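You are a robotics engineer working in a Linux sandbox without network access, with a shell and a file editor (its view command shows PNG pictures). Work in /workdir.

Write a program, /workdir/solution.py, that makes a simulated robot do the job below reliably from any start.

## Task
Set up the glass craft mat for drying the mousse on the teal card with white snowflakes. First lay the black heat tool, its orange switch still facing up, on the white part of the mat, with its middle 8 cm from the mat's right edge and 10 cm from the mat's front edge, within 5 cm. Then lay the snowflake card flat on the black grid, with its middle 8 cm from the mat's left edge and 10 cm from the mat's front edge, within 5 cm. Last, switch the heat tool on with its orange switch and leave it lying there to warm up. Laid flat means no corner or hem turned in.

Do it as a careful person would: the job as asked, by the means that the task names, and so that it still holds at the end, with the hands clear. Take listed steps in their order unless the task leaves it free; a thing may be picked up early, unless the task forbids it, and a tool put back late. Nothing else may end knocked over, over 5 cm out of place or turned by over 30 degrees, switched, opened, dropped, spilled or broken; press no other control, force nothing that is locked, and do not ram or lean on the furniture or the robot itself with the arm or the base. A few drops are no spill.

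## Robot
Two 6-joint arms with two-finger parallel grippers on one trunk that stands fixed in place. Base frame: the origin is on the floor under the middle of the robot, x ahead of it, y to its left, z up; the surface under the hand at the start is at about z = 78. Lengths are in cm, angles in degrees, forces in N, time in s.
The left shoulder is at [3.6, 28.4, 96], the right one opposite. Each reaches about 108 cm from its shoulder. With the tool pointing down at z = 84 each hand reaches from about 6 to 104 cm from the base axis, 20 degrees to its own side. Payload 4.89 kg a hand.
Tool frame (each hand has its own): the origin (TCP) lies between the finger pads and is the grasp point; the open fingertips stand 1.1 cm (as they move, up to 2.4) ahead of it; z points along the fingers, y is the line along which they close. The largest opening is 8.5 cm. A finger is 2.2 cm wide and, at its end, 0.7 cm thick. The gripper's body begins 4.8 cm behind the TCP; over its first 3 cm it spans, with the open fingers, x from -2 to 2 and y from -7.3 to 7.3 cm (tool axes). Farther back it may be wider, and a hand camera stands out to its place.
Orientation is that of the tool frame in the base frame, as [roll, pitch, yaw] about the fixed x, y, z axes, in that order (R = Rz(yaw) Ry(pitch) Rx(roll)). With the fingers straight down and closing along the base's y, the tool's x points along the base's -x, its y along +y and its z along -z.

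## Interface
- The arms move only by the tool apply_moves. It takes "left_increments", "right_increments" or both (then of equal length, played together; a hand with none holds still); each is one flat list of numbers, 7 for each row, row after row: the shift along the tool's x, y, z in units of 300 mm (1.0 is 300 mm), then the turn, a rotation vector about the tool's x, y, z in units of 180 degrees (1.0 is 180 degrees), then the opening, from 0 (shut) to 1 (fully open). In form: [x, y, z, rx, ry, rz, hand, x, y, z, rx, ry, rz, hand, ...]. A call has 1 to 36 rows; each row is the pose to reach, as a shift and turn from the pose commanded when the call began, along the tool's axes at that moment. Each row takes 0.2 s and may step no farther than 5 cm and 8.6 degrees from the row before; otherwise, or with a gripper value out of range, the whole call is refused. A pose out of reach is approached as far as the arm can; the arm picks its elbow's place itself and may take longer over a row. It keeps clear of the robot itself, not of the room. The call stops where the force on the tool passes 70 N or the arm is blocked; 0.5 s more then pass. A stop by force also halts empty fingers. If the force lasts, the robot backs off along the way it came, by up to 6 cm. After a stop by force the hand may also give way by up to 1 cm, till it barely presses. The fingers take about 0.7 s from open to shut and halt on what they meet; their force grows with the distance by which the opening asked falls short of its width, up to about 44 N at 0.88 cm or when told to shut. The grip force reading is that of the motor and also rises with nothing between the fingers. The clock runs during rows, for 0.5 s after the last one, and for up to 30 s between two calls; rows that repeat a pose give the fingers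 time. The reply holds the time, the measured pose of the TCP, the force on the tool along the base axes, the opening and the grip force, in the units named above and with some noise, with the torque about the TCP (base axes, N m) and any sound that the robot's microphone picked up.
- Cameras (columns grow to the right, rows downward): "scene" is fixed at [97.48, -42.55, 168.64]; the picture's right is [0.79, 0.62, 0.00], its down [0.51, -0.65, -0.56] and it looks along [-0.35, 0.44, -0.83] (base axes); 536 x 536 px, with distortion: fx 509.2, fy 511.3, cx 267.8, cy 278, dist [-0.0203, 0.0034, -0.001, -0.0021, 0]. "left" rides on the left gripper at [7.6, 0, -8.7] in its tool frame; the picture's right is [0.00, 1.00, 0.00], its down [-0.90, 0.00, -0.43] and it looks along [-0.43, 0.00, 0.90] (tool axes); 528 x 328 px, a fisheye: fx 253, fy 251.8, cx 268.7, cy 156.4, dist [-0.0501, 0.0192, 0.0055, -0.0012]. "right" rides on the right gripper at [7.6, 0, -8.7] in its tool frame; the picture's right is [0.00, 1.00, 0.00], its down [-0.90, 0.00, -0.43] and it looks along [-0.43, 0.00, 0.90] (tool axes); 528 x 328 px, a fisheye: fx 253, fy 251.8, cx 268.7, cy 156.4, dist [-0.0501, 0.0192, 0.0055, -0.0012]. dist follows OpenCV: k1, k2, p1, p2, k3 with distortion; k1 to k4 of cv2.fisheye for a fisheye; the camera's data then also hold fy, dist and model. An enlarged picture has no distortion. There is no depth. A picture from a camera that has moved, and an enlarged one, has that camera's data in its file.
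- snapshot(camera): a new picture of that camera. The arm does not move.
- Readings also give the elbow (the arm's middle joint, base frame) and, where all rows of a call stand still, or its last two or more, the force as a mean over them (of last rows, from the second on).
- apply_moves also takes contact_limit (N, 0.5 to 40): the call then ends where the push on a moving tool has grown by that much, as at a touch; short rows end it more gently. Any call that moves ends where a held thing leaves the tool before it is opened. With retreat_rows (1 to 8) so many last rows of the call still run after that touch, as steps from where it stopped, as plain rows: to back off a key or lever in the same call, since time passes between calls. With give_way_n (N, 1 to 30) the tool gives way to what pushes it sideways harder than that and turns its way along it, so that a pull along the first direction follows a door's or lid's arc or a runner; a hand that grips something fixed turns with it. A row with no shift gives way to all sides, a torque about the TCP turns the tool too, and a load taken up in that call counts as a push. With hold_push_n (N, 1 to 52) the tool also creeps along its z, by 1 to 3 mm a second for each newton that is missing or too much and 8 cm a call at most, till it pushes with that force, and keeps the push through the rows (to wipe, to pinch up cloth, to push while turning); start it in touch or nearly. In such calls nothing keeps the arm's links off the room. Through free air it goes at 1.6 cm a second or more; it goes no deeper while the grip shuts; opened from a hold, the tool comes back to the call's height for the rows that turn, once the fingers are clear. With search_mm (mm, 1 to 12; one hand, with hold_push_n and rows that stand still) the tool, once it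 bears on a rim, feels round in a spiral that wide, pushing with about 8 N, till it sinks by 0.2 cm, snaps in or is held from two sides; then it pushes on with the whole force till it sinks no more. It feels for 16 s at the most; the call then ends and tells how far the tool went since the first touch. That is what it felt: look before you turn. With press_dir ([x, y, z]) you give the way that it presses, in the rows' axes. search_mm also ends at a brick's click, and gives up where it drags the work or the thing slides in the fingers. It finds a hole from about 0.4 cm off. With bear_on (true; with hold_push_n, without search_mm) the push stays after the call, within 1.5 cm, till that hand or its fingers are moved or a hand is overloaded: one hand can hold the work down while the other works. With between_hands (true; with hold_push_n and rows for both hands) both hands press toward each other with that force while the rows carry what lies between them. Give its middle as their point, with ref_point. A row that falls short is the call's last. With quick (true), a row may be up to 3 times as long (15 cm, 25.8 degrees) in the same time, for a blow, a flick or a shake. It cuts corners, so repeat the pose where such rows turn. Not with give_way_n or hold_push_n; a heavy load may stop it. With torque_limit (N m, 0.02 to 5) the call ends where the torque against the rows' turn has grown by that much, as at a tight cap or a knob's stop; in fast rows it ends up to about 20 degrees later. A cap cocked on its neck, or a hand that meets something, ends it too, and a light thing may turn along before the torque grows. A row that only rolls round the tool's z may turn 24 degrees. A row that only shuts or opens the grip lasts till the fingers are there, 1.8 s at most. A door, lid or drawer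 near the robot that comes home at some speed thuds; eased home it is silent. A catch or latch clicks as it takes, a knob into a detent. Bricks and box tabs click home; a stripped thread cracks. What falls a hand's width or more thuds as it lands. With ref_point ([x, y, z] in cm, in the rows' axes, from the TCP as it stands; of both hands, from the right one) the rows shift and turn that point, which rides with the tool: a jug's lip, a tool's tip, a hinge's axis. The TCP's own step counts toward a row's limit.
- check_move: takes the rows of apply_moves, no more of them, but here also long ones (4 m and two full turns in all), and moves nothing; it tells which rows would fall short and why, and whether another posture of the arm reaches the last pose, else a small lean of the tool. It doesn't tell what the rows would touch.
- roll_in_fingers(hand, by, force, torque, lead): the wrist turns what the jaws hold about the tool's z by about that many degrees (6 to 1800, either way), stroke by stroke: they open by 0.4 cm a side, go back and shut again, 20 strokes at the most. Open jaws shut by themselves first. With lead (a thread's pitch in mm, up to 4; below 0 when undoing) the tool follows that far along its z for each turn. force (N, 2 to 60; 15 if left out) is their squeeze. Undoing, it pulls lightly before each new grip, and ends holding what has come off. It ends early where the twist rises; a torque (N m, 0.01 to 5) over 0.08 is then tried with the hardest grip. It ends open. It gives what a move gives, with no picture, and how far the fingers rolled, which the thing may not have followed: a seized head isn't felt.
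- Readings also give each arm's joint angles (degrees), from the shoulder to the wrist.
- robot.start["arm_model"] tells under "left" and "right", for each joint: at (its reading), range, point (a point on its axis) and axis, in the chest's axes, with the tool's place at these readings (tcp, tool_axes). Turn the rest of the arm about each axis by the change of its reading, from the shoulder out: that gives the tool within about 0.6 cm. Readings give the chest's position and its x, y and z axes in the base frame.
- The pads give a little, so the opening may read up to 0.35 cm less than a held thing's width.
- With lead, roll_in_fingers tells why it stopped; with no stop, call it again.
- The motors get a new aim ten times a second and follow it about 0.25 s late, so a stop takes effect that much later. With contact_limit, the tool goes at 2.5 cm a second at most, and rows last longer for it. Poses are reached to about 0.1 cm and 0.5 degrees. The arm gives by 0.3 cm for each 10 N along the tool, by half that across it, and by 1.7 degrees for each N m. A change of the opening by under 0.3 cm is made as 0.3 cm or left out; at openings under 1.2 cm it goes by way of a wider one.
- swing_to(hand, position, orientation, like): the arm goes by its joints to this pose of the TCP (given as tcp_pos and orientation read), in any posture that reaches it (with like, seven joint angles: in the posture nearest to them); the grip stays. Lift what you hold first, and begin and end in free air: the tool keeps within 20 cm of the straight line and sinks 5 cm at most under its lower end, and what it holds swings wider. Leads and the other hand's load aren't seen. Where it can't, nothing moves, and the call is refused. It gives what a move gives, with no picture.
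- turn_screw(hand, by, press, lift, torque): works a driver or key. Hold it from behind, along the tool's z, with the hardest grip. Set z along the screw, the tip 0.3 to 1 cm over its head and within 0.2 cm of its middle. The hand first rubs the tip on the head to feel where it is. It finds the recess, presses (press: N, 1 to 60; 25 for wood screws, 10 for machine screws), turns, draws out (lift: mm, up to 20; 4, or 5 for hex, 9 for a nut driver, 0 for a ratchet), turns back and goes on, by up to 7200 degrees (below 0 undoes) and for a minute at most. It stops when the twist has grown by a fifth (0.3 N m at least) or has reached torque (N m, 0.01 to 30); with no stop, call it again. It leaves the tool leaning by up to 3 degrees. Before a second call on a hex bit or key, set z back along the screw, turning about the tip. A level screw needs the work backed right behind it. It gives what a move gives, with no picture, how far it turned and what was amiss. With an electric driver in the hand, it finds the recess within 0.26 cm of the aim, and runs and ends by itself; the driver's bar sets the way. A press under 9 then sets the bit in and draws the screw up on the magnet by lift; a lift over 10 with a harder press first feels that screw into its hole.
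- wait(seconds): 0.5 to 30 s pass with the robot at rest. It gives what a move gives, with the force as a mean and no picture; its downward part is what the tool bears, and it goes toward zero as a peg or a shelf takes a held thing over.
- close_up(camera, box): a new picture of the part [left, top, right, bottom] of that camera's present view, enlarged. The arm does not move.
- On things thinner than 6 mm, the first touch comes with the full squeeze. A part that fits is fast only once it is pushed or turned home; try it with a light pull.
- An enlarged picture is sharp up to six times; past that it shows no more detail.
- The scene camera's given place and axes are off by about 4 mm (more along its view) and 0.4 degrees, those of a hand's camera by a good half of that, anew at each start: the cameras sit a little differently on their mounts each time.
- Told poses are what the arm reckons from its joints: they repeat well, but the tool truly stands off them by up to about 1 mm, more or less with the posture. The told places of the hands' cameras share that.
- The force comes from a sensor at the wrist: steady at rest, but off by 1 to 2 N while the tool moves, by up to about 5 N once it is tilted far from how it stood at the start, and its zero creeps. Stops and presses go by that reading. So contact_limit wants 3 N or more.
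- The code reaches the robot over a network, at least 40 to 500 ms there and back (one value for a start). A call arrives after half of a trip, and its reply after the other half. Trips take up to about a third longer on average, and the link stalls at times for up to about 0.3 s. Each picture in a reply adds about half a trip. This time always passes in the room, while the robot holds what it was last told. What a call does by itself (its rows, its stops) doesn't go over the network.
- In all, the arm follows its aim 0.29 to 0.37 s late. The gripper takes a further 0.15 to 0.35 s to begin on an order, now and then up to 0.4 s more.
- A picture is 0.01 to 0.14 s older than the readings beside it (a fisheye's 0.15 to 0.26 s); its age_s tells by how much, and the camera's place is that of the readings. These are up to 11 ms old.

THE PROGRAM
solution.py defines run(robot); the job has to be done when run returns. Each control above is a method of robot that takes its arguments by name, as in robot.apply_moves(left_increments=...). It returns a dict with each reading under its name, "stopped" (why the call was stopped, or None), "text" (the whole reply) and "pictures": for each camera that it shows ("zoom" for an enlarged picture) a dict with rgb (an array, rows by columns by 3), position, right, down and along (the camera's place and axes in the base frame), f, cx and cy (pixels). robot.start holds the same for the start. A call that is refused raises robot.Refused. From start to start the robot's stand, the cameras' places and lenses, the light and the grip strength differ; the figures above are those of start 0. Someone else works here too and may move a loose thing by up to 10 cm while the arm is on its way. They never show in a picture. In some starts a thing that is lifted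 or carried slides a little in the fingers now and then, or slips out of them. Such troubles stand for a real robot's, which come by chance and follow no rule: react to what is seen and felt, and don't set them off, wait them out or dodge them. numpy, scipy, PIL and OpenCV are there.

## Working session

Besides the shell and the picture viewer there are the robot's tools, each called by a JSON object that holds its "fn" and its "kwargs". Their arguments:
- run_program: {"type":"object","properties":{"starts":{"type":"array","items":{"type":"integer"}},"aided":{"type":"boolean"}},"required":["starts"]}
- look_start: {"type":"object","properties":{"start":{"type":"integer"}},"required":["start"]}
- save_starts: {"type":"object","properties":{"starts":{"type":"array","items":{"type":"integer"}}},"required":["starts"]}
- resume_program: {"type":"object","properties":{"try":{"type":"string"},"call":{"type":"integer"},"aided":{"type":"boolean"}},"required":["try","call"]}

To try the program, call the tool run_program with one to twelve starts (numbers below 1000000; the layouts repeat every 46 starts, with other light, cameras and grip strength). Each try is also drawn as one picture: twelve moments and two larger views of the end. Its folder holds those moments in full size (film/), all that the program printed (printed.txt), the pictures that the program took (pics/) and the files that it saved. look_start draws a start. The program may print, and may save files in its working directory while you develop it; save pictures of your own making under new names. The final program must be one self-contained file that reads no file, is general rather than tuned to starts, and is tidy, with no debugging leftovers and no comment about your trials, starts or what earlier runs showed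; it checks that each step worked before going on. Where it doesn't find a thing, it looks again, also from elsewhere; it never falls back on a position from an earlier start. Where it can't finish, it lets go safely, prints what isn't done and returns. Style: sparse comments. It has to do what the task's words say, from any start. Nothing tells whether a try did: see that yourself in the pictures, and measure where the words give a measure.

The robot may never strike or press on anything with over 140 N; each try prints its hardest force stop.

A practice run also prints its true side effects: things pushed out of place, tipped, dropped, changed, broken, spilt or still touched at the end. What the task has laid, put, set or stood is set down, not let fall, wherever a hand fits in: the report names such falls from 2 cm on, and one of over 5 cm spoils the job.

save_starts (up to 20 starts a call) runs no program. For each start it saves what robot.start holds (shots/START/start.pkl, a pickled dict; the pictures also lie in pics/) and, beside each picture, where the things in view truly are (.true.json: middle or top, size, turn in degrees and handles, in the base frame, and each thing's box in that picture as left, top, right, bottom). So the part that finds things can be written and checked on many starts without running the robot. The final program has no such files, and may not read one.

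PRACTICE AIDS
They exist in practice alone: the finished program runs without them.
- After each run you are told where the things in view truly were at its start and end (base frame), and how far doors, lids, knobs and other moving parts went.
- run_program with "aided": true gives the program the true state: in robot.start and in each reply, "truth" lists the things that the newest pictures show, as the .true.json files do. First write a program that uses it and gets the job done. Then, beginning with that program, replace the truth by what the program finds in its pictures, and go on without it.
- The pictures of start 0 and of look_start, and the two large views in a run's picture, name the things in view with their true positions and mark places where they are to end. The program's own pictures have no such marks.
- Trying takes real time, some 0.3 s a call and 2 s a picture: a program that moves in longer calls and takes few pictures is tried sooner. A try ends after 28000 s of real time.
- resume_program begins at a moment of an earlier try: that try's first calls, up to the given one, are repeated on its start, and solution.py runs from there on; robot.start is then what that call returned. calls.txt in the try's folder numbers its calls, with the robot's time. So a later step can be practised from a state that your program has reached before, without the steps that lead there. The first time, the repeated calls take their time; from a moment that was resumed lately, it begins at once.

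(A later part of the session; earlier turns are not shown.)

```bash
cd /workdir && cat dev/build.sh && dev/build.sh final && wc -l solution.py && cat solution.py
```

```text
#!/bin/bash
# dev build keeps the lines marked DEV; the final build strips them
cd /workdir
(cat src/a_head.py; echo "DBG = {}"; cat src/b_see.py src/c_*.py src/d_*.py 2>/dev/null) > dev/sol.py
if [ "$1" = final ]; then cat src/a_head.py src/b_see.py src/c_*.py src/d_*.py | grep -v '# DEV$' > solution.py
elif [ "$1" = run ]; then cat dev/sol.py dev/logging_tail.py > solution.py; fi
674 solution.py
"""Lay the heat tool and the snowflake card in their places on the craft mat, then switch the tool on.

Lengths are in cm, angles in degrees, forces in N, all in the robot's base frame.
"""
import itertools
from typing import NamedTuple

import cv2
import numpy as np
from scipy import ndimage, optimize, signal
from scipy.spatial.transform import Rotation

TABLE_AREA = (35.0, 120.0, -70.0, 60.0)  # x from, x to, y from, y to
MAT_Z = 78.7
MAT_DEPTH, MAT_WIDTH, WHITE_WIDTH = 36.0, 60.0, 20.0
FROM_FRONT, FROM_SIDE = 10.0, 8.0
CARD_SIZE = np.array([14.0, 10.8])
JAR_RADIUS = 3.5

# The heat tool's own frame: origin at its middle, x toward the nozzle, z through the switch.
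TOOL_RADIUS = 2.6
AXIS_Z = MAT_Z + TOOL_RADIUS
RING_X, RING_WIDTH = -5.6, 0.45
SWITCH = np.array([-3.5, 0.0, 3.15])
SWITCH_SIZE = np.array([2.7, 1.4])
LAMP = np.array([-6.45, 0.0, 2.65])
GRIP = np.array([-3.0, 0.0, -0.1])  # as near to the middle as the wire stand allows
OUTLINE = np.array([(x, 0.0, 2.6) for x in np.linspace(-7.8, 7.2, 7)]  # circles: x, y, radius
                   + [(11.2, 0.0, 1.2), (2.0, -4.6, 2.0), (-3.0, -4.0, 1.2), (-3.0, 4.0, 1.2)])

WIDEST, OPEN, NARROW, SQUEEZE = 8.5, 6.8, 5.0, 4.2  # finger openings
FINGER_WIDTH, FINGER_THICKNESS = 2.2, 0.7
LEFT_ARM_BASE = (6.0, 42.0)
CLEAR_Z = MAT_Z + 12.0
LIFT = 2.8
UP = np.array([0.0, 0.0, 1.0])


class Unfinished(Exception):
    """A step could not be done."""


def turn(roll=0.0, pitch=0.0, yaw=0.0):
    return Rotation.from_euler("xyz", [roll, pitch, yaw], degrees=True).as_matrix()


def wrap(angle, period=360.0):
    return (angle + period / 2) % period - period / 2


def gap(a, b):
    return float(np.hypot(a[0] - b[0], a[1] - b[1]))


class Pose(NamedTuple):
    x: float
    y: float
    z: float
    roll: float = 0.0
    pitch: float = 0.0
    yaw: float = 0.0

    @classmethod
    def of(cls, pos, axes):
        return cls(*pos, *Rotation.from_matrix(axes).as_euler("xyz", degrees=True))

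    @property
    def pos(self):
        return np.array(self[:3])

    @property
    def axes(self):
        return turn(*self[3:])

    def at(self, points):
        return self.pos + np.asarray(points, float) @ self.axes.T

    def shifted(self, offset):
        """Moved along its own axes."""
        return Pose(*self.at(offset), *self[3:])

    def moved(self, offset):
        """Moved along the base axes."""
        return Pose(*(self.pos + offset), *self[3:])

    def toward(self, other, share):
        change = np.subtract(other, self)
        return Pose(*(self + share * np.r_[change[:3], wrap(change[3:])]))

    def riding(self, old, new):
        """Where this pose is when a thing that it is fixed to goes from old to new."""
        change = new.axes @ old.axes.T
        return Pose.of(new.pos + change @ (self.pos - old.pos), change @ self.axes)


# ---------------------------------------------------------------- seeing

class View:
    """One picture with its camera model."""

    def __init__(self, picture, hand=None):
        self.pic = picture
        self.rgb = np.asarray(self.pic["rgb"], np.float32)
        self.level = max(float(np.percentile(self.rgb.mean(2), 85)), 30.0)
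        self.pos = np.array(self.pic["position"], float)
        self.axes = np.array([self.pic[k] for k in ("right", "down", "along")], float)
        self.hand = hand and (hand.pose.pos, hand.axes, hand.width)

    def project(self, points):
        pic = self.pic
        c = (points - self.pos) @ self.axes.T
        x, y = (c[..., i] / np.maximum(c[..., 2], 1e-2) for i in (0, 1))
        r2 = x * x + y * y
        if pic.get("model") == "fisheye":
            r = np.sqrt(r2) + 1e-9
            t = np.arctan(r)
            gain = t * np.polyval([*pic["dist"][::-1], 1.0], t * t) / r
            x, y = x * gain, y * gain
        else:
            k1, k2, p1, p2, k3 = pic.get("dist", np.zeros(5))
            r2 = np.minimum(r2, 4.0)
            gain = 1 + r2 * (k1 + r2 * (k2 + r2 * k3))
            x, y = (x * gain + 2 * p1 * x * y + p2 * (r2 + 2 * x * x),
                    y * gain + p1 * (r2 + 2 * y * y) + 2 * p2 * x * y)
        return pic["f"] * x + pic["cx"], pic.get("fy", pic["f"]) * y + pic["cy"]

    def sees(self, points):
        """Which points lie in the picture and not behind the camera's own gripper."""
        u, v = self.project(points)
        rays = points - self.pos
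        seen = (u > 1) & (v > 1) & (u < self.rgb.shape[1] - 2) & (v < self.rgb.shape[0] - 2)
        seen &= rays @ self.axes[2] > 0.53 * np.linalg.norm(rays, axis=-1)
        if self.hand:
            tcp, axes, width = self.hand
            eye, rays = (self.pos - tcp) @ axes, rays @ axes
            for x in (1.3, 0.0, -1.3):
                t = (x - eye[0]) / np.minimum(rays[..., 0], -1e-3)
                side = np.abs(eye[1] + t * rays[..., 1]) - width / 2
                back = finger_tip(width) + 0.3 - (eye[2] + t * rays[..., 2])
                finger = (back > 0) & (side > -0.2 - 0.2 * back) & (side < 1.2 + 0.6 * back)
                seen &= ~((t < 1) & (finger | (back > 6.5)))
        return seen

    def sample(self, image, points):
        u, v = self.project(points)
        if image.ndim == 2:
            return ndimage.map_coordinates(image, [v, u], order=1, mode="nearest")
        return cv2.remap(image, u.astype(np.float32), v.astype(np.float32), cv2.INTER_LINEAR)

    def pixels_per_cm(self, point):
        return self.pic["f"] / np.linalg.norm(point - self.pos)


def finger_tip(width):
    """How far the fingertips stand ahead of the TCP."""
    return float(np.interp(width, [0.0, 3.0, 5.0, 6.8, 8.5], [2.4, 2.3, 2.05, 1.7, 1.1]))


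def grid(area, z, step):
    x, y = np.meshgrid(np.arange(area[0], area[1], step), np.arange(area[2], area[3], step), indexing="ij")
    return np.stack([x, y, np.full(x.shape, z)], -1)


def around(point, reach):
    return point[0] - reach, point[0] + reach, point[1] - reach, point[1] + reach


def disc(radius):
    return cv2.getStructuringElement(cv2.MORPH_ELLIPSE, (2 * round(radius) + 1,) * 2)


def peaks(score, spacing, least):
    """Indices of local maxima, best first."""
    found = np.argwhere((score == ndimage.maximum_filter(score, spacing)) & (score > least))
    return sorted(map(tuple, found), key=lambda i: -score[i])


def find_mat(views):
    """Match a black and white rectangle on wood; x points away from the robot, y to the left."""
    step = 0.5
    points = grid(TABLE_AREA, MAT_Z, step)
    cues, count = 0.0, 0.0
    for view in views:
        seen = view.sees(points)
        if not seen.any():
            continue
        rgb = view.sample(view.rgb, points)
        warmth = np.log((rgb[..., 0] + 10) / (rgb[..., 2] + 10))
        wood = (warmth - np.percentile(warmth[seen], 70) + 0.14) / 0.08
        light = (rgb.mean(2) / view.level - 0.48) / 0.2
        cues = cues + np.clip(np.dstack([wood, light]), -1, 1) * seen[..., None]
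        count = count + seen[..., None]
    if not np.any(count):
        return None
    cues = (cues / np.maximum(count, 1)).astype(np.float32)
    offsets = grid(around((0.0, 0.0), 38.0), 0.0, step)
    best, mat = 0.0, None
    for yaw in np.arange(-30.0, 30.1, 1.0):
        x, y, _ = np.moveaxis(offsets @ turn(yaw=yaw), -1, 0)
        outside = np.maximum(np.abs(x) - MAT_DEPTH / 2, np.abs(y) - MAT_WIDTH / 2)
        past_white = y + MAT_WIDTH / 2 - WHITE_WIDTH
        rim = np.clip(outside / step, -1, 1) * (np.abs(outside) < 2)
        divide = -np.clip(past_white / step, -1, 1) * (np.abs(past_white) < 2) * (outside < -2)
        kernel = np.dstack([rim, rim * (past_white > 0) + divide]).astype(np.float32)
        score = sum(cv2.filter2D(cues[..., i], -1, kernel[..., i], borderType=cv2.BORDER_CONSTANT)
                    for i in (0, 1)) / np.abs(kernel).sum()
        if score.max() > best:
            best = score.max()
            mat = Pose(*points[np.unravel_index(score.argmax(), score.shape)], yaw=yaw)
    return mat if best > 0.45 else None


class ToolMatch:
    """Compares a pose of the heat tool with a picture by its orange ring and switch on the black body."""

    def __init__(self, view, near, margin):
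        self.view, self.margin = view, margin
        blur = max(0.6, 0.8 * margin * view.pixels_per_cm(near))
        self.orange = cv2.GaussianBlur(orangeness(view), (0, 0), blur)
        self.light = view.rgb.min(2) / view.level
        half, marks = SWITCH_SIZE / 2, []
        for is_orange, (a, b) in ((1, half - margin), (0, half + margin)):
            marks += [(x * half[0], s * b, is_orange) for s in (-1, 1) for x in np.linspace(-0.8, 0.8, 9)]
            marks += [(s * a, y * half[1], is_orange) for s in (-1, 1) for y in np.linspace(-0.6, 0.6, 4)]
        marks = np.array(marks)
        self.switch = SWITCH + marks * (1, 1, 0)
        inner, outer = max(RING_WIDTH / 2 - margin, 0.0), RING_WIDTH / 2 + margin
        ring = [(RING_X + s * dx, TOOL_RADIUS, angle, is_orange) for angle in np.linspace(-0.85, 0.85, 11)
                for s in (-1, 1) for is_orange, dx in ((1, inner), (0, outer))]
        ring += [(RING_X, TOOL_RADIUS + dr, s, is_orange) for s in (-1, 1) * 3
                 for is_orange, dr in ((1, -margin), (0, margin))]
        self.ring = np.array(ring)
        self.expected = np.r_[marks[:, 2], self.ring[:, 3]] - 0.5
        self.body = np.array([(x, TOOL_RADIUS, angle) for x in (-8.5, -7.5, -1, 1, 3, 5, 7)
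                              for angle in (-0.5, 0.0, 0.5)])

    def facing(self, pose, spots):
        """Points round the body; angle 0 faces the camera and +-1 lies on the outline."""
        eye = (self.view.pos - pose.pos) @ pose.axes
        span = np.arccos(min(TOOL_RADIUS / np.hypot(eye[1], eye[2]), 1.0))
        angle = np.arctan2(eye[1], eye[2]) + span * spots[:, 2]
        return np.c_[spots[:, 0], spots[:, 1] * np.sin(angle), spots[:, 1] * np.cos(angle)]

    def score(self, pose):
        values = self.view.sample(self.orange, pose.at(np.r_[self.switch, self.facing(pose, self.ring)]))
        n = len(self.switch)
        switch, ring = (np.mean(4 * self.expected[part] * values[part]) for part in (slice(n), slice(n, None)))
        body = self.view.sample(self.light, pose.at(self.facing(pose, self.body)))
        return (switch + ring) / 2 - 0.3 * np.mean(np.clip(body - 0.5, 0, 0.4)), min(switch, ring)

    def refine(self, pose, moves):
        """The best pose near the given one; each row of moves is a typical change of one free parameter."""
        def changed(amounts):
            return Pose(*(np.array(pose) + amounts @ moves))

        n = len(moves)
        found = optimize.minimize(lambda a: 5e-4 * a @ a - self.score(changed(a))[0], np.zeros(n),
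                                  method="Nelder-Mead", options={"xatol": 0.02, "fatol": 1e-4,
                                                                 "initial_simplex": np.eye(n + 1, n) - 0.2})
        return changed(found.x)


def orangeness(view):
    return np.clip((view.rgb[..., 0] - view.rgb[..., 1]) / view.level, 0.0, 0.45)


def find_tool(view, area=TABLE_AREA):
    """The pose of the heat tool as it lies, or None."""
    step = 0.25
    points = grid(area, AXIS_Z + SWITCH[2], step)
    orange = view.sample(orangeness(view), points) * view.sees(points)
    spot = ndimage.gaussian_filter(orange, 0.5 / step) - ndimage.gaussian_filter(orange, 1.5 / step)
    moves = np.diag([0.2, 0.2, 0.0, 4.0, 0.0, 4.0])[[0, 1, 3, 5]]
    fits = []
    for index in peaks(spot, 7, 0.02)[:6]:
        coarse = ToolMatch(view, points[index], 0.3)
        ray = points[index] - view.pos
        guesses = []
        for roll, yaw in itertools.product(range(-75, 76, 25), range(-180, 180, 15)):
            offset = turn(roll, 0, yaw) @ SWITCH
            switch = view.pos + ray * (AXIS_Z + offset[2] - view.pos[2]) / ray[2]
            guesses.append(Pose(*(switch - offset), roll, 0.0, yaw))
        pose = coarse.refine(max(guesses, key=lambda g: coarse.score(g)[0] - 1e-4 * abs(g.roll)), moves)
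        fits.append((coarse.score(pose)[0], pose))
    if not fits:
        return None
    pose = max(fits)[1]
    pose = ToolMatch(view, pose.at(SWITCH), 0.15).refine(pose, moves / 2)
    score, weaker = ToolMatch(view, pose.at(SWITCH), 0.3).score(pose)
    return pose._replace(yaw=wrap(pose.yaw)) if score > 0.06 and weaker > 0.025 else None


def ring_offset(view, tool):
    """How far along the tool its ring appears from where the pose puts it, or None."""
    step = 0.02
    points = grid((-2.5, 2.5, -0.6, 0.6), TOOL_RADIUS, step) + (RING_X, 0.0, 0.0)
    profile = view.sample(orangeness(view), tool.at(points)).mean(1)
    n = round(RING_WIDTH / step)
    band = ndimage.uniform_filter1d(profile, n)
    stripe = ndimage.gaussian_filter1d(band - np.maximum(np.roll(band, n + 2), np.roll(band, -n - 2)), 3)
    return points[stripe.argmax(), 0, 0] - RING_X if stripe.max() > 0.07 else None


def lamp_lit(view, tool):
    step = 0.04
    green = view.sample(view.rgb[..., 1], tool.at(grid(around(LAMP, 0.6), LAMP[2], step)))
    glow = ndimage.minimum_filter(green, footprint=disc(0.1 / step)).max()
    return glow > max(175, np.percentile(green, 25) + 70)


def find_jars(view, mat):
    """The middles of the round things (jar, lid) that stand on or near the white part of the mat."""
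    step = 0.2
    points = grid(around(mat.at([-2.0, (WHITE_WIDTH - MAT_WIDTH) / 2, 0.0]), 22.0), MAT_Z + 2.6, step)
    light = np.log(view.sample(view.rgb.mean(2), points) + 0.3 * view.level)
    slope = sum(unit * ndimage.gaussian_filter(light, 1.0, order=order) / step
                for unit, order in ((1, (1, 0)), (1j, (0, 1))))
    edges = slope ** 2 / (np.abs(slope) ** 2 + 0.08 ** 2) * view.sees(points)
    spokes = grid(around((0.0, 0.0), JAR_RADIUS + 0.5), 0.0, step) @ (1, 1j, 0)
    rim = (np.abs(np.abs(spokes) - JAR_RADIUS + 0.3) < 0.5) * np.exp(-2j * np.angle(spokes))
    score = signal.fftconvolve(edges, rim, "same").real / np.abs(rim).sum()
    return [points[i] for i in peaks(score, round(5 / step), 0.47)]


def tealness(view, points):
    red, green, blue = np.moveaxis(view.sample(view.rgb, points), -1, 0)
    return (green - red - 2 * np.maximum(blue - green - 5, 0)) / (green + 40)


def find_card(view, area=TABLE_AREA):
    """The pose of the patterned teal card, x along its long side, or None if it is not seen whole and flat."""
    step = 0.15
    points = grid(area, MAT_Z, step)
    seen = view.sees(points)
    teal = tealness(view, points)
    mask = cv2.morphologyEx(((teal > 0.09) & seen).astype(np.uint8), cv2.MORPH_OPEN, disc(1))
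< truncated lines 345-355 >
...0][0])), 180))
        face = pose.at(card_face(-1.0))
        low, high = np.percentile(tealness(view, face)[view.sees(face)], [10, 90])
        if 1 - low / high > best:
            best, card = 1 - low / high, pose
    return card


def card_face(margin, step=0.1):
    x, y = CARD_SIZE / 2 + margin
    return grid((-x, x, -y, y), 0.0, step)


def bare_spot(view, card, yaw, near):
    """A point on the card, close to the given one, about which both fingertips meet little mousse."""
    step = 0.1
    face = card.at(card_face(-1.6, step))
    teal = tealness(view, face)
    bare = ndimage.gaussian_filter(teal / np.maximum(ndimage.maximum_filter(teal, round(2.5 / step)), 0.05), 3)
    tip = (turn(yaw=yaw - card.yaw) @ (0.0, (NARROW + FINGER_THICKNESS) / 2, 0.0))[:2] / step
    merit = np.minimum(*(ndimage.shift(bare, side * tip, order=1, cval=-1.0) for side in (-1, 1)))
    merit -= 0.02 * ((face - near) ** 2).sum(-1)
    return face[np.unravel_index(merit.argmax(), merit.shape)]


def card_is_at(view, card):
    """Whether the part of the card that is in view agrees with the pose."""
    spots = card_face(3.0, 0.2)
    points = card.at(spots)
    seen = view.sees(points)
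    teal = cv2.morphologyEx((tealness(view, points) > 0.09).astype(np.uint8), cv2.MORPH_CLOSE, disc(5)) > 0
    outside = (np.abs(spots[..., :2]) - CARD_SIZE / 2).max(-1)
    on, off = teal[seen & (outside < -0.7)], teal[seen & (outside > 0.7) & (outside < 2.0)]
    return on.size > 100 and on.mean() > 0.8 and off.sum() <= 0.15 * off.size


# ---------------------------------------------------------------- moving

class Hand:
    """One arm. Its pose has x away from the hand's camera and z toward the wrist: no turn is fingers down."""

    TO_TOOL_FRAME = np.diag([-1.0, 1.0, -1.0])

    def __init__(self, robot, side):
        self.robot, self.side = robot, side
        self.outward = 1.0 if side == "left" else -1.0
        self.read(robot.start)
        self.opening = min(self.width, WIDEST)

    def read(self, reply):
        self.axes = turn(*reply[self.side + "_orientation"])
        self.pose = Pose.of(reply[self.side + "_tcp_pos"], self.axes @ self.TO_TOOL_FRAME)
        self.force = np.array(reply[self.side + "_wrist_force"])
        self.width = reply[self.side + "_width"]
        return reply

    def play(self, rows, **options):
        flat = [float(value) for row in rows for value in (*row, self.opening / WIDEST)]
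        return not self.read(self.robot.apply_moves(**{self.side + "_increments": flat}, **options))["stopped"]

    def move(self, target, step=4.0, **options):
        """Go straight to the target, step cm a row, and settle. False if the move was stopped."""
        shift = (target.pos - self.pose.pos) @ self.axes
        spin = Rotation.from_matrix(self.axes.T @ target.axes @ self.TO_TOOL_FRAME).as_rotvec(degrees=True)
        n = int(np.clip(np.ceil(max(np.linalg.norm(shift), np.linalg.norm(spin) / 2) / step), 1, 34))
        shares = np.minimum(np.arange(1, n + 3) / n, 1.0)
        return self.play(np.outer(shares, np.r_[shift / 30, spin / 180]), **options)

    def drag(self, target, push):
        """Move while pushing straight down."""
        return self.move(target, 1.0, hold_push_n=float(push), press_dir=(-UP @ self.axes).tolist())

    def fingers(self, opening):
        if opening != self.opening:
            self.opening = opening
            self.play(np.zeros((3, 6)))

    def rise(self):
        if self.pose.z < CLEAR_Z - 0.5:
            self.move(self.pose._replace(z=CLEAR_Z), 2.0)

    def travel(self, target):
        self.rise()
        if not self.is_at(target, 0.3) and not self.move(target):
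            raise Unfinished(f"the {self.side} arm is blocked")

    def is_at(self, target, within):
        turned = np.abs(wrap(np.subtract(target[3:], self.pose[3:]))).max()
        return max(np.linalg.norm(target.pos - self.pose.pos), turned / 5) < within

    def look(self):
        return View(self.robot.snapshot(camera=self.side)["pictures"][self.side], self)


def overlooking(point, height, lean, yaw):
    """A hand pose whose camera has the point in plain view."""
    return Pose(*point, 0.0, -lean, yaw).shifted((2.5, 0.0, height))


# ---------------------------------------------------------------- the job

class Job:
    def __init__(self, robot):
        self.robot = robot
        self.left, self.right = Hand(robot, "left"), Hand(robot, "right")
        self.mat, self.card, self.jars = None, None, []

    def scene(self):
        return View(self.robot.snapshot(camera="scene")["pictures"]["scene"])

    def survey(self):
        hands = (self.left, self.right)
        views = [View(self.robot.start["pictures"][hand.side], hand) for hand in hands]
        self.mat = find_mat(views)
        for x, y in ((70.0, 25.0), (60.0, 35.0), (75.0, 15.0)):
            if self.mat is not None:
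                break
            for hand in hands:
                hand.travel(overlooking((x, hand.outward * y, MAT_Z), 34.0, 15.0, 0.0))
            self.mat = find_mat([hand.look() for hand in hands] + [self.scene()])
        if self.mat is None:
            raise Unfinished("the mat is not to be seen")
        for hand in hands:
            self.park(hand)
        views = [hand.look() for hand in hands]
        self.mat = find_mat(views) or self.mat
        self.jars = find_jars(views[1], self.mat)

    def place(self, side):
        """The place that the task names near the mat's left (1) or right (-1) edge."""
        return self.mat.shifted((FROM_FRONT - MAT_DEPTH / 2, side * (MAT_WIDTH / 2 - FROM_SIDE), 0.0))

    def park(self, hand):
        hand.travel(overlooking(self.place(hand.outward).at((-3.0, 0.0, 0.0)), 30.0, 10.0, self.mat.yaw))

    def lookouts(self, hand):
        yield hand.look()
        for x, y, yaw in ((-6, 8, 0), (-6, 22, 0), (-14, 0, -30), (0, 15, 30), (-20, 15, 0)):
            point = self.mat.at((x, hand.outward * y, 0.0))
            hand.travel(overlooking(point, 22.0, 15.0, self.mat.yaw + hand.outward * yaw))
            yield hand.look()
        self.park(hand)
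        yield self.scene()

    def close_in(self, hand, find, hover, name):
        """Find a thing and follow it until the hand hovers over it as last seen."""
        for view in self.lookouts(hand):
            for _ in range(5):
                pose = find(view, around(self.mat, 40.0))
                if pose is None:
                    break
                if hand.is_at(hover(pose), 1.0):
                    return pose, view
                hand.travel(hover(pose))
                view = hand.look()
        raise Unfinished(f"the {name} is not to be seen or is out of reach")

    # ------------------------------------------------------------ heat tool

    @staticmethod
    def over_tool(tool):
        return Pose(*tool.at(GRIP)[:2], CLEAR_Z, yaw=tool.yaw)

    def lay_tool(self):
        """Returns the tool's pose in its place and the view that shows it, with the right hand above it."""
        for tries_left in range(8, -1, -1):
            self.right.fingers(OPEN)
            tool, view = self.close_in(self.right, find_tool, self.over_tool, "heat tool")
            if (gap(tool, self.place(-1)) < 3.0 and abs(tool.roll) < 12
                    and abs(wrap(tool.yaw - self.mat.yaw)) < 30):
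                return tool, view
            if tries_left:
                self.shift_tool(tool if abs(tool.roll) > 5 else tool._replace(roll=0.0))
        raise Unfinished("the heat tool does not come to lie in its place")

    def clearance(self, poses):
        spots = np.array([pose.at(OUTLINE * (1, 1, 0)) for pose in poses])
        return min((np.min(np.linalg.norm((spots - jar)[..., :2], axis=-1) - OUTLINE[:, 2]) - JAR_RADIUS
                    for jar in self.jars), default=np.inf)

    def tool_route(self, tool):
        """Poses at which the carried tool is checked, clear of the jars; the last one is over its goal."""
        place = self.place(-1)._replace(z=tool.z + LIFT, roll=tool.roll - np.clip(tool.roll, -24, 24))
        goals = [place.moved(self.mat.axes @ (dx, dy, 0.0))._replace(yaw=place.yaw + slant)
                 for dx, dy, slant in itertools.product((0, -1, -2), (0, -1, 1, 2), range(-20, 21, 5))]
        goal = min(goals, key=lambda g: gap(g, place) + 0.03 * abs(g.yaw - place.yaw + 8)
                   - 2 * min(self.clearance([g]), 2.0))
        start = tool.moved(LIFT * UP)
        vias = [goal.moved(self.mat.axes @ (-back, 0.0, 0.0)) for back in np.arange(0.0, 7.1, 1.0)]
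        via = max(vias, key=lambda v: min(self.clearance([start.toward(v, t / 10) for t in range(1, 11)]), 1.0))
        return [a.toward(b, share) for a, b in ((start, via), (via, goal)) if a != b
                for share in np.linspace(0, 1, int(gap(a, b) / 2.6) + 2)[1:]]

    def shift_tool(self, tool):
        """Pick the tool up and carry it toward its place; put it down early if it slips."""
        hand = self.right
        tilt = np.clip(tool.roll, -12, 12)
        grip = tool._replace(roll=tilt).shifted(GRIP).moved(0.055 * abs(tilt) * UP)
        hand.move(grip.shifted((0.0, 0.0, 6.5)), 2.0)
        hand.move(grip, 0.5, contact_limit=6.0)
        offset = ring_offset(hand.look(), tool)
        if hand.is_at(grip, 0.4) and offset is not None and abs(offset) < 0.8:
            hand.fingers(SQUEEZE)
            try:
                if abs(hand.width - 2 * TOOL_RADIUS) < 0.5:
                    self.carry(tool)
            finally:
                hand.fingers(OPEN)
        hand.move(hand.pose.shifted((0.0, 0.0, 4.0)), 1.0)
        hand.rise()

    def carry(self, tool):
        def held():
            offset = ring_offset(hand.look(), tool.riding(grip, hand.pose))
            return None not in (offset, seated) and abs(offset - seated) < 0.4 and hand.width > width - 0.15

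        hand = self.right
        grip, width, seated = hand.pose, hand.width, ring_offset(hand.look(), tool)
        route, stops = self.tool_route(tool), 0
        hand.move(grip.moved(LIFT * UP), 1.0)
        while route and stops < 6 and held():
            if hand.move(grip.riding(tool, route[0]), 1.0, contact_limit=3.0):
                route.pop(0)
            else:
                stops += 1
        for _ in range(2):
            if hand.width > width - 0.5 and hand.pose.z > grip.z + 1.0:
                hand.move(hand.pose._replace(z=grip.z), 0.3, contact_limit=7.0)

    # ------------------------------------------------------------ card

    def card_hand(self, card):
        """Lean and yaw of the left hand: leaning adds reach and leaves only the fingertips' edges touching."""
        way = np.subtract(card[:2], LEFT_ARM_BASE)
        spin = wrap(self.mat.yaw - card.yaw, 180)
        return (np.interp(np.hypot(*way), (88, 100), (12, 30)),
                np.degrees(np.arctan2(way[1], way[0])) - np.clip(spin / 2, -25, 25))

    def lay_card(self):
        def hover(pose):
            return overlooking(pose.pos, 15.0, *self.card_hand(pose))

        hand = self.left
        self.park(self.right)
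        for push in (4.0, 5.0, 7.0, 9.0, 9.0, None):
            hand.fingers(OPEN)
            card, view = self.close_in(hand, find_card, hover, "snowflake card")
            if gap(card, self.place(1)) < 1.5 and abs(wrap(card.yaw - self.mat.yaw, 180)) < 12:
                self.card = card
                return self.park(hand)
            if push:
                self.slide_card(card, view, push)
                hand.travel(hover(self.place(1)))
        raise Unfinished("the snowflake card does not come to lie in its place")

    def slide_card(self, card, view, push):
        """The card is too thin to pinch, so two fingertips draw it; they land slowly to spare the wet mousse."""
        hand = self.left
        goal = self.place(1)._replace(yaw=card.yaw + wrap(self.mat.yaw - card.yaw, 180))
        straight = card.toward(goal._replace(yaw=card.yaw), 4.0 / max(gap(card, goal), 8.0))
        lean, yaw = self.card_hand(card)
        touch = Pose(*bare_spot(view, card, yaw, card.toward(straight, 0.45).pos), 0.0, -lean, yaw)
        touch = touch.shifted((FINGER_WIDTH / 2, 0.0, finger_tip(NARROW)))
        hand.fingers(NARROW)
        hand.move(touch.moved(UP), 2.0)
        push = max(push + hand.force[2], 1.0)
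        if not (hand.is_at(touch.moved(UP), 0.5) and card_is_at(hand.look(), card)):
            return
        hand.move(touch.moved(-0.6 * UP), 0.05, contact_limit=3.0)
        if abs(hand.pose.z - touch.z) < 0.55:
            hand.drag(hand.pose, push)
            for old, new in ((card, straight), (straight, goal)):
                if not (hand.drag(hand.pose.riding(old, new), push) and card_is_at(hand.look(), new)):
                    break
        hand.move(hand.pose.moved(0.6 * UP), 0.1)

    # ------------------------------------------------------------ switch

    def switch_on(self):
        for lever in (1.3, 1.0, 1.6, 1.2, None):
            tool, view = self.lay_tool()
            if lamp_lit(view, tool):
                return
            if not card_is_at(self.left.look(), self.card):
                self.lay_card()
            elif lever:
                self.press_switch(tool, lever)
        raise Unfinished("the heat tool's lamp does not light")

    def press_switch(self, tool, lever):
        """Press the rocker's front end with a slanted fingertip, a little harder each time, till the lamp lights."""
        hand, up = self.right, tool.axes @ UP
        touch = Pose.of(tool.at(SWITCH + (lever, 0.0, 0.0)), tool.axes @ turn(pitch=18.0))
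        touch = touch.shifted((-FINGER_WIDTH / 2, 0.0, finger_tip(0.0)))
        hand.fingers(0.0)
        hand.move(touch.moved(1.2 * up), 2.0)
        rest = hand.force
        offset = ring_offset(hand.look(), tool)
        if offset is not None and abs(offset) < 0.8:
            hand.move(touch.moved(-1.0 * up), 0.15, contact_limit=3.0)
            for _ in range(16):
                if (not hand.move(hand.pose.moved(-0.15 * up)) or lamp_lit(hand.look(), tool)
                        or np.linalg.norm(hand.force - rest) > 45):
                    break
        hand.move(touch.moved(2.0 * up), 1.0)
        hand.travel(self.over_tool(tool))

    def withdraw(self):
        for hand in (self.right, self.left):
            hand.rise()
            if self.mat is not None:
                self.park(hand)


def run(robot):
    job = Job(robot)
    steps = [("find the mat", job.survey), ("lay the heat tool on the white part", job.lay_tool),
             ("lay the snowflake card on the grid", job.lay_card), ("switch the heat tool on", job.switch_on)]
    try:
        while steps:
            steps[0][1]()
            steps.pop(0)
    except (Unfinished, robot.Refused) as problem:
        print(f"Not done: {'; '.join(name for name, _ in steps)} ({problem}).")
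    try:
        job.withdraw()
    except (Unfinished, robot.Refused) as problem:
        print(f"Not done: take the hands clear ({problem}).")
```

```bash
cd /workdir && sed -n 336,362p solution.py; cat dev/mk.sh; cat dev/exp_tail.py; cat dev/logging_tail.py; cat dev/digest.py; python -m pyflakes solution.py; ls; ls runs | tail -20
```

```text
    mask = cv2.morphologyEx(((teal > 0.09) & seen).astype(np.uint8), cv2.MORPH_OPEN, disc(1))
    mask = cv2.morphologyEx(mask, cv2.MORPH_CLOSE, disc(0.7 / step))
    best, card = 0.64, None
    for contour in cv2.findContours(mask, cv2.RETR_EXTERNAL, cv2.CHAIN_APPROX_SIMPLE)[0]:
        box = cv2.boxPoints(cv2.minAreaRect(contour))[:, ::-1] * step
        sides = sorted((box[1] - box[0], box[2] - box[1]), key=lambda s: -np.hypot(*s))
        size = np.hypot(*np.transpose(sides))
        filled = cv2.contourArea(cv2.convexHull(contour)) * step ** 2 / CARD_SIZE.prod()
        if np.abs(size - CARD_SIZE).max() > 1.3 or filled < 0.85:
            continue
        pose = Pose(*(points[0, 0] + [*box.mean(0), 0.0]),
                    yaw=wrap(np.degrees(np.arctan2(sides[0][1], sides[0][0])), 180))
        face = pose.at(card_face(-1.0))
        low, high = np.percentile(tealness(view, face)[view.sees(face)], [10, 90])
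        if 1 - low / high > best:
            best, card = 1 - low / high, pose
    return card


def card_face(margin, step=0.1):
    x, y = CARD_SIZE / 2 + margin
    return grid((-x, x, -y, y), 0.0, step)


def bare_spot(view, card, yaw, near):
    """A point on the card, close to the given one, about which both fingertips meet little mousse."""
    step = 0.1
mk () 
{ 
    ( cat dev/sol.py;
    sed '/^_run = run/,$d' dev/logging_tail.py;
    python - "$1" <<'EOF'
import sys
print(open('/workdir/dev/exp_tail.py').read().replace('EXP',sys.argv[1]))
EOF
 ) > solution.py
}

def run(robot):
    robot=_Spy(robot)
    h=Hand(robot,'left'); card=Pose(81.57,3.7,78.7,0,0,-48.7)
    def touch(x,y,lean=12,w=6.8,rel=0,step=0.25):
        h.fingers(w)
        t=Pose(*card.at((x,y,0)),0,-lean,card.yaw+rel).shifted((1.1*(lean>0),0,finger_tip(w)))
        (h.pose.z>85) and h.move(t.moved(4*UP)); h.move(t.moved((1 if step>0.1 else 0.5)*UP)); h.move(t.moved(-0.6*UP),step,contact_limit=3.0)
    def up(): h.move(h.pose.moved(1.5*UP),1.0)
    EXP
    h.rise(); h.travel(overlooking(card.pos,15,12,-48)); h.look()


# ======== development logging only ========
def _log(*a):
    open('log.txt', 'a').write(' '.join(str(x) for x in a) + '\n')


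def _r(x, n=2):
    if x is None or isinstance(x, (bool, np.bool_, str)): return x
    if isinstance(x, (list, tuple, np.ndarray)): return [_r(e, n) for e in x]
    return round(float(x), n)


_TRUTH = {}
def _wrap_fn(name, key):
    f = globals()[name]
    def g(*a, **k):
        DBG.pop(key, None)
        out = f(*a, **k)
        t = {'find_tool': 'heat tool', 'ring_offset': 'heat tool', 'find_card': 'teal snowflake card', 'card_is_at': 'teal snowflake card'}.get(name)
        _log('   #', name, _r(out), _r(DBG.get(key)), _TRUTH.get(t, ''))
        return out
    globals()[name] = g
for _n, _k in [('find_mat', 'mat'), ('find_tool', 'tool'), ('ring_offset', '-'), ('lamp_lit', 'lamp'), ('find_jars', 'jars'),
               ('find_card', 'card'), ('card_is_at', 'card_at'), ('bare_spot', '-')]:
    _wrap_fn(_n, _k)


class _Spy:
    def __init__(s, robot):
        s.r = robot; s.start = robot.start; s.Refused = robot.Refused; s.n = 0
    def apply_moves(s, **k):
        r = s.r.apply_moves(**k); s.n += 1
        h = 'left' if 'left_increments' in k else 'right'
        rows = k.pop(h + '_increments'); k.pop('press_dir', None)
        _log(s.n, h[0].upper(), len(rows) // 7, r[h + '_tcp_pos'], r[h + '_orientation'], 'F', r[h + '_wrist_force'], 'w', r[h + '_width'], r[h + '_gripper_force'], k or '',
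             ('STOP ' + r['stopped'][:80]) if r['stopped'] else '', r.get('heard') or '', 't', r['time_s'])
        return r
    def snapshot(s, camera):
        r = s.r.snapshot(camera=camera); s.n += 1
        _TRUTH.clear()
        for t in r.get('truth', []):
            _TRUTH[t['name']] = {k: v for k, v in t.items() if k in ('centre', 'yaw', 'tilt')}
        _log(s.n, 'snap', camera)
        return r


_run = run
def run(robot):
    _run(_Spy(robot))
import sys,glob,re
for d in sorted(glob.glob(f'/workdir/runs/{sys.argv[1]}_start*'),key=lambda d:int(d.split('start')[-1])):
    L=open(d+'/log.txt').read().splitlines()
    rings=[l.split()[2] for l in L if 'ring_offset' in l]
    jars=[re.findall(r'\], (0\.\d+)\]',l)[:3] for l in L if 'find_jars' in l]
    fails=[l.split()[1] for l in L if re.match(r'\s+# (find_\w+ None|card_is_at False)',l)]
    stops=[l.split()[0]+':'+l.split('STOP')[1][28:75] for l in L if 'STOP' in l and 'changed by as much' not in l]
    press=[float(re.search(r'F \[.*?, .*?, (.*?)\]',l)[1]) for l in L if ' R ' in l and ' w 0.0' in l]
    cards=[l.split('] ')[0].split('[')[1] for l in L if 'card_is_at' in l]
    print(d.split('start')[-1],'ring',' '.join(rings),'| jars',*jars[0],'| drags',sum('hold_push' in l for l in L),'| on>=',min(float(c.split(',')[1]) for c in cards) if cards else '','off<=',max(float(c.split(',')[2]) for c in cards) if cards else '','| press',max(press or [0]),'|',fails,stops,open(d+'/printed.txt').read().strip()[:200])
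dev
pics
runs
shots
solution.py
src
start0
015_start0
016_start0
017_start0
018_start0
019_start0
020_start0
021_start0
022_start0
023_start14
023_start15
023_start16
023_start17
023_start18
023_start22
023_start32
023_start39
024_start19
024_start20
024_start21
024_start32
python3.13: No module named pyflakes
```

```bash
cd /workdir && cp solution.py dev/final_v1.py && dev/build.sh run && tail -5 solution.py
```

```text
_run = run
def run(robot):
    _run(_Spy(robot))
```

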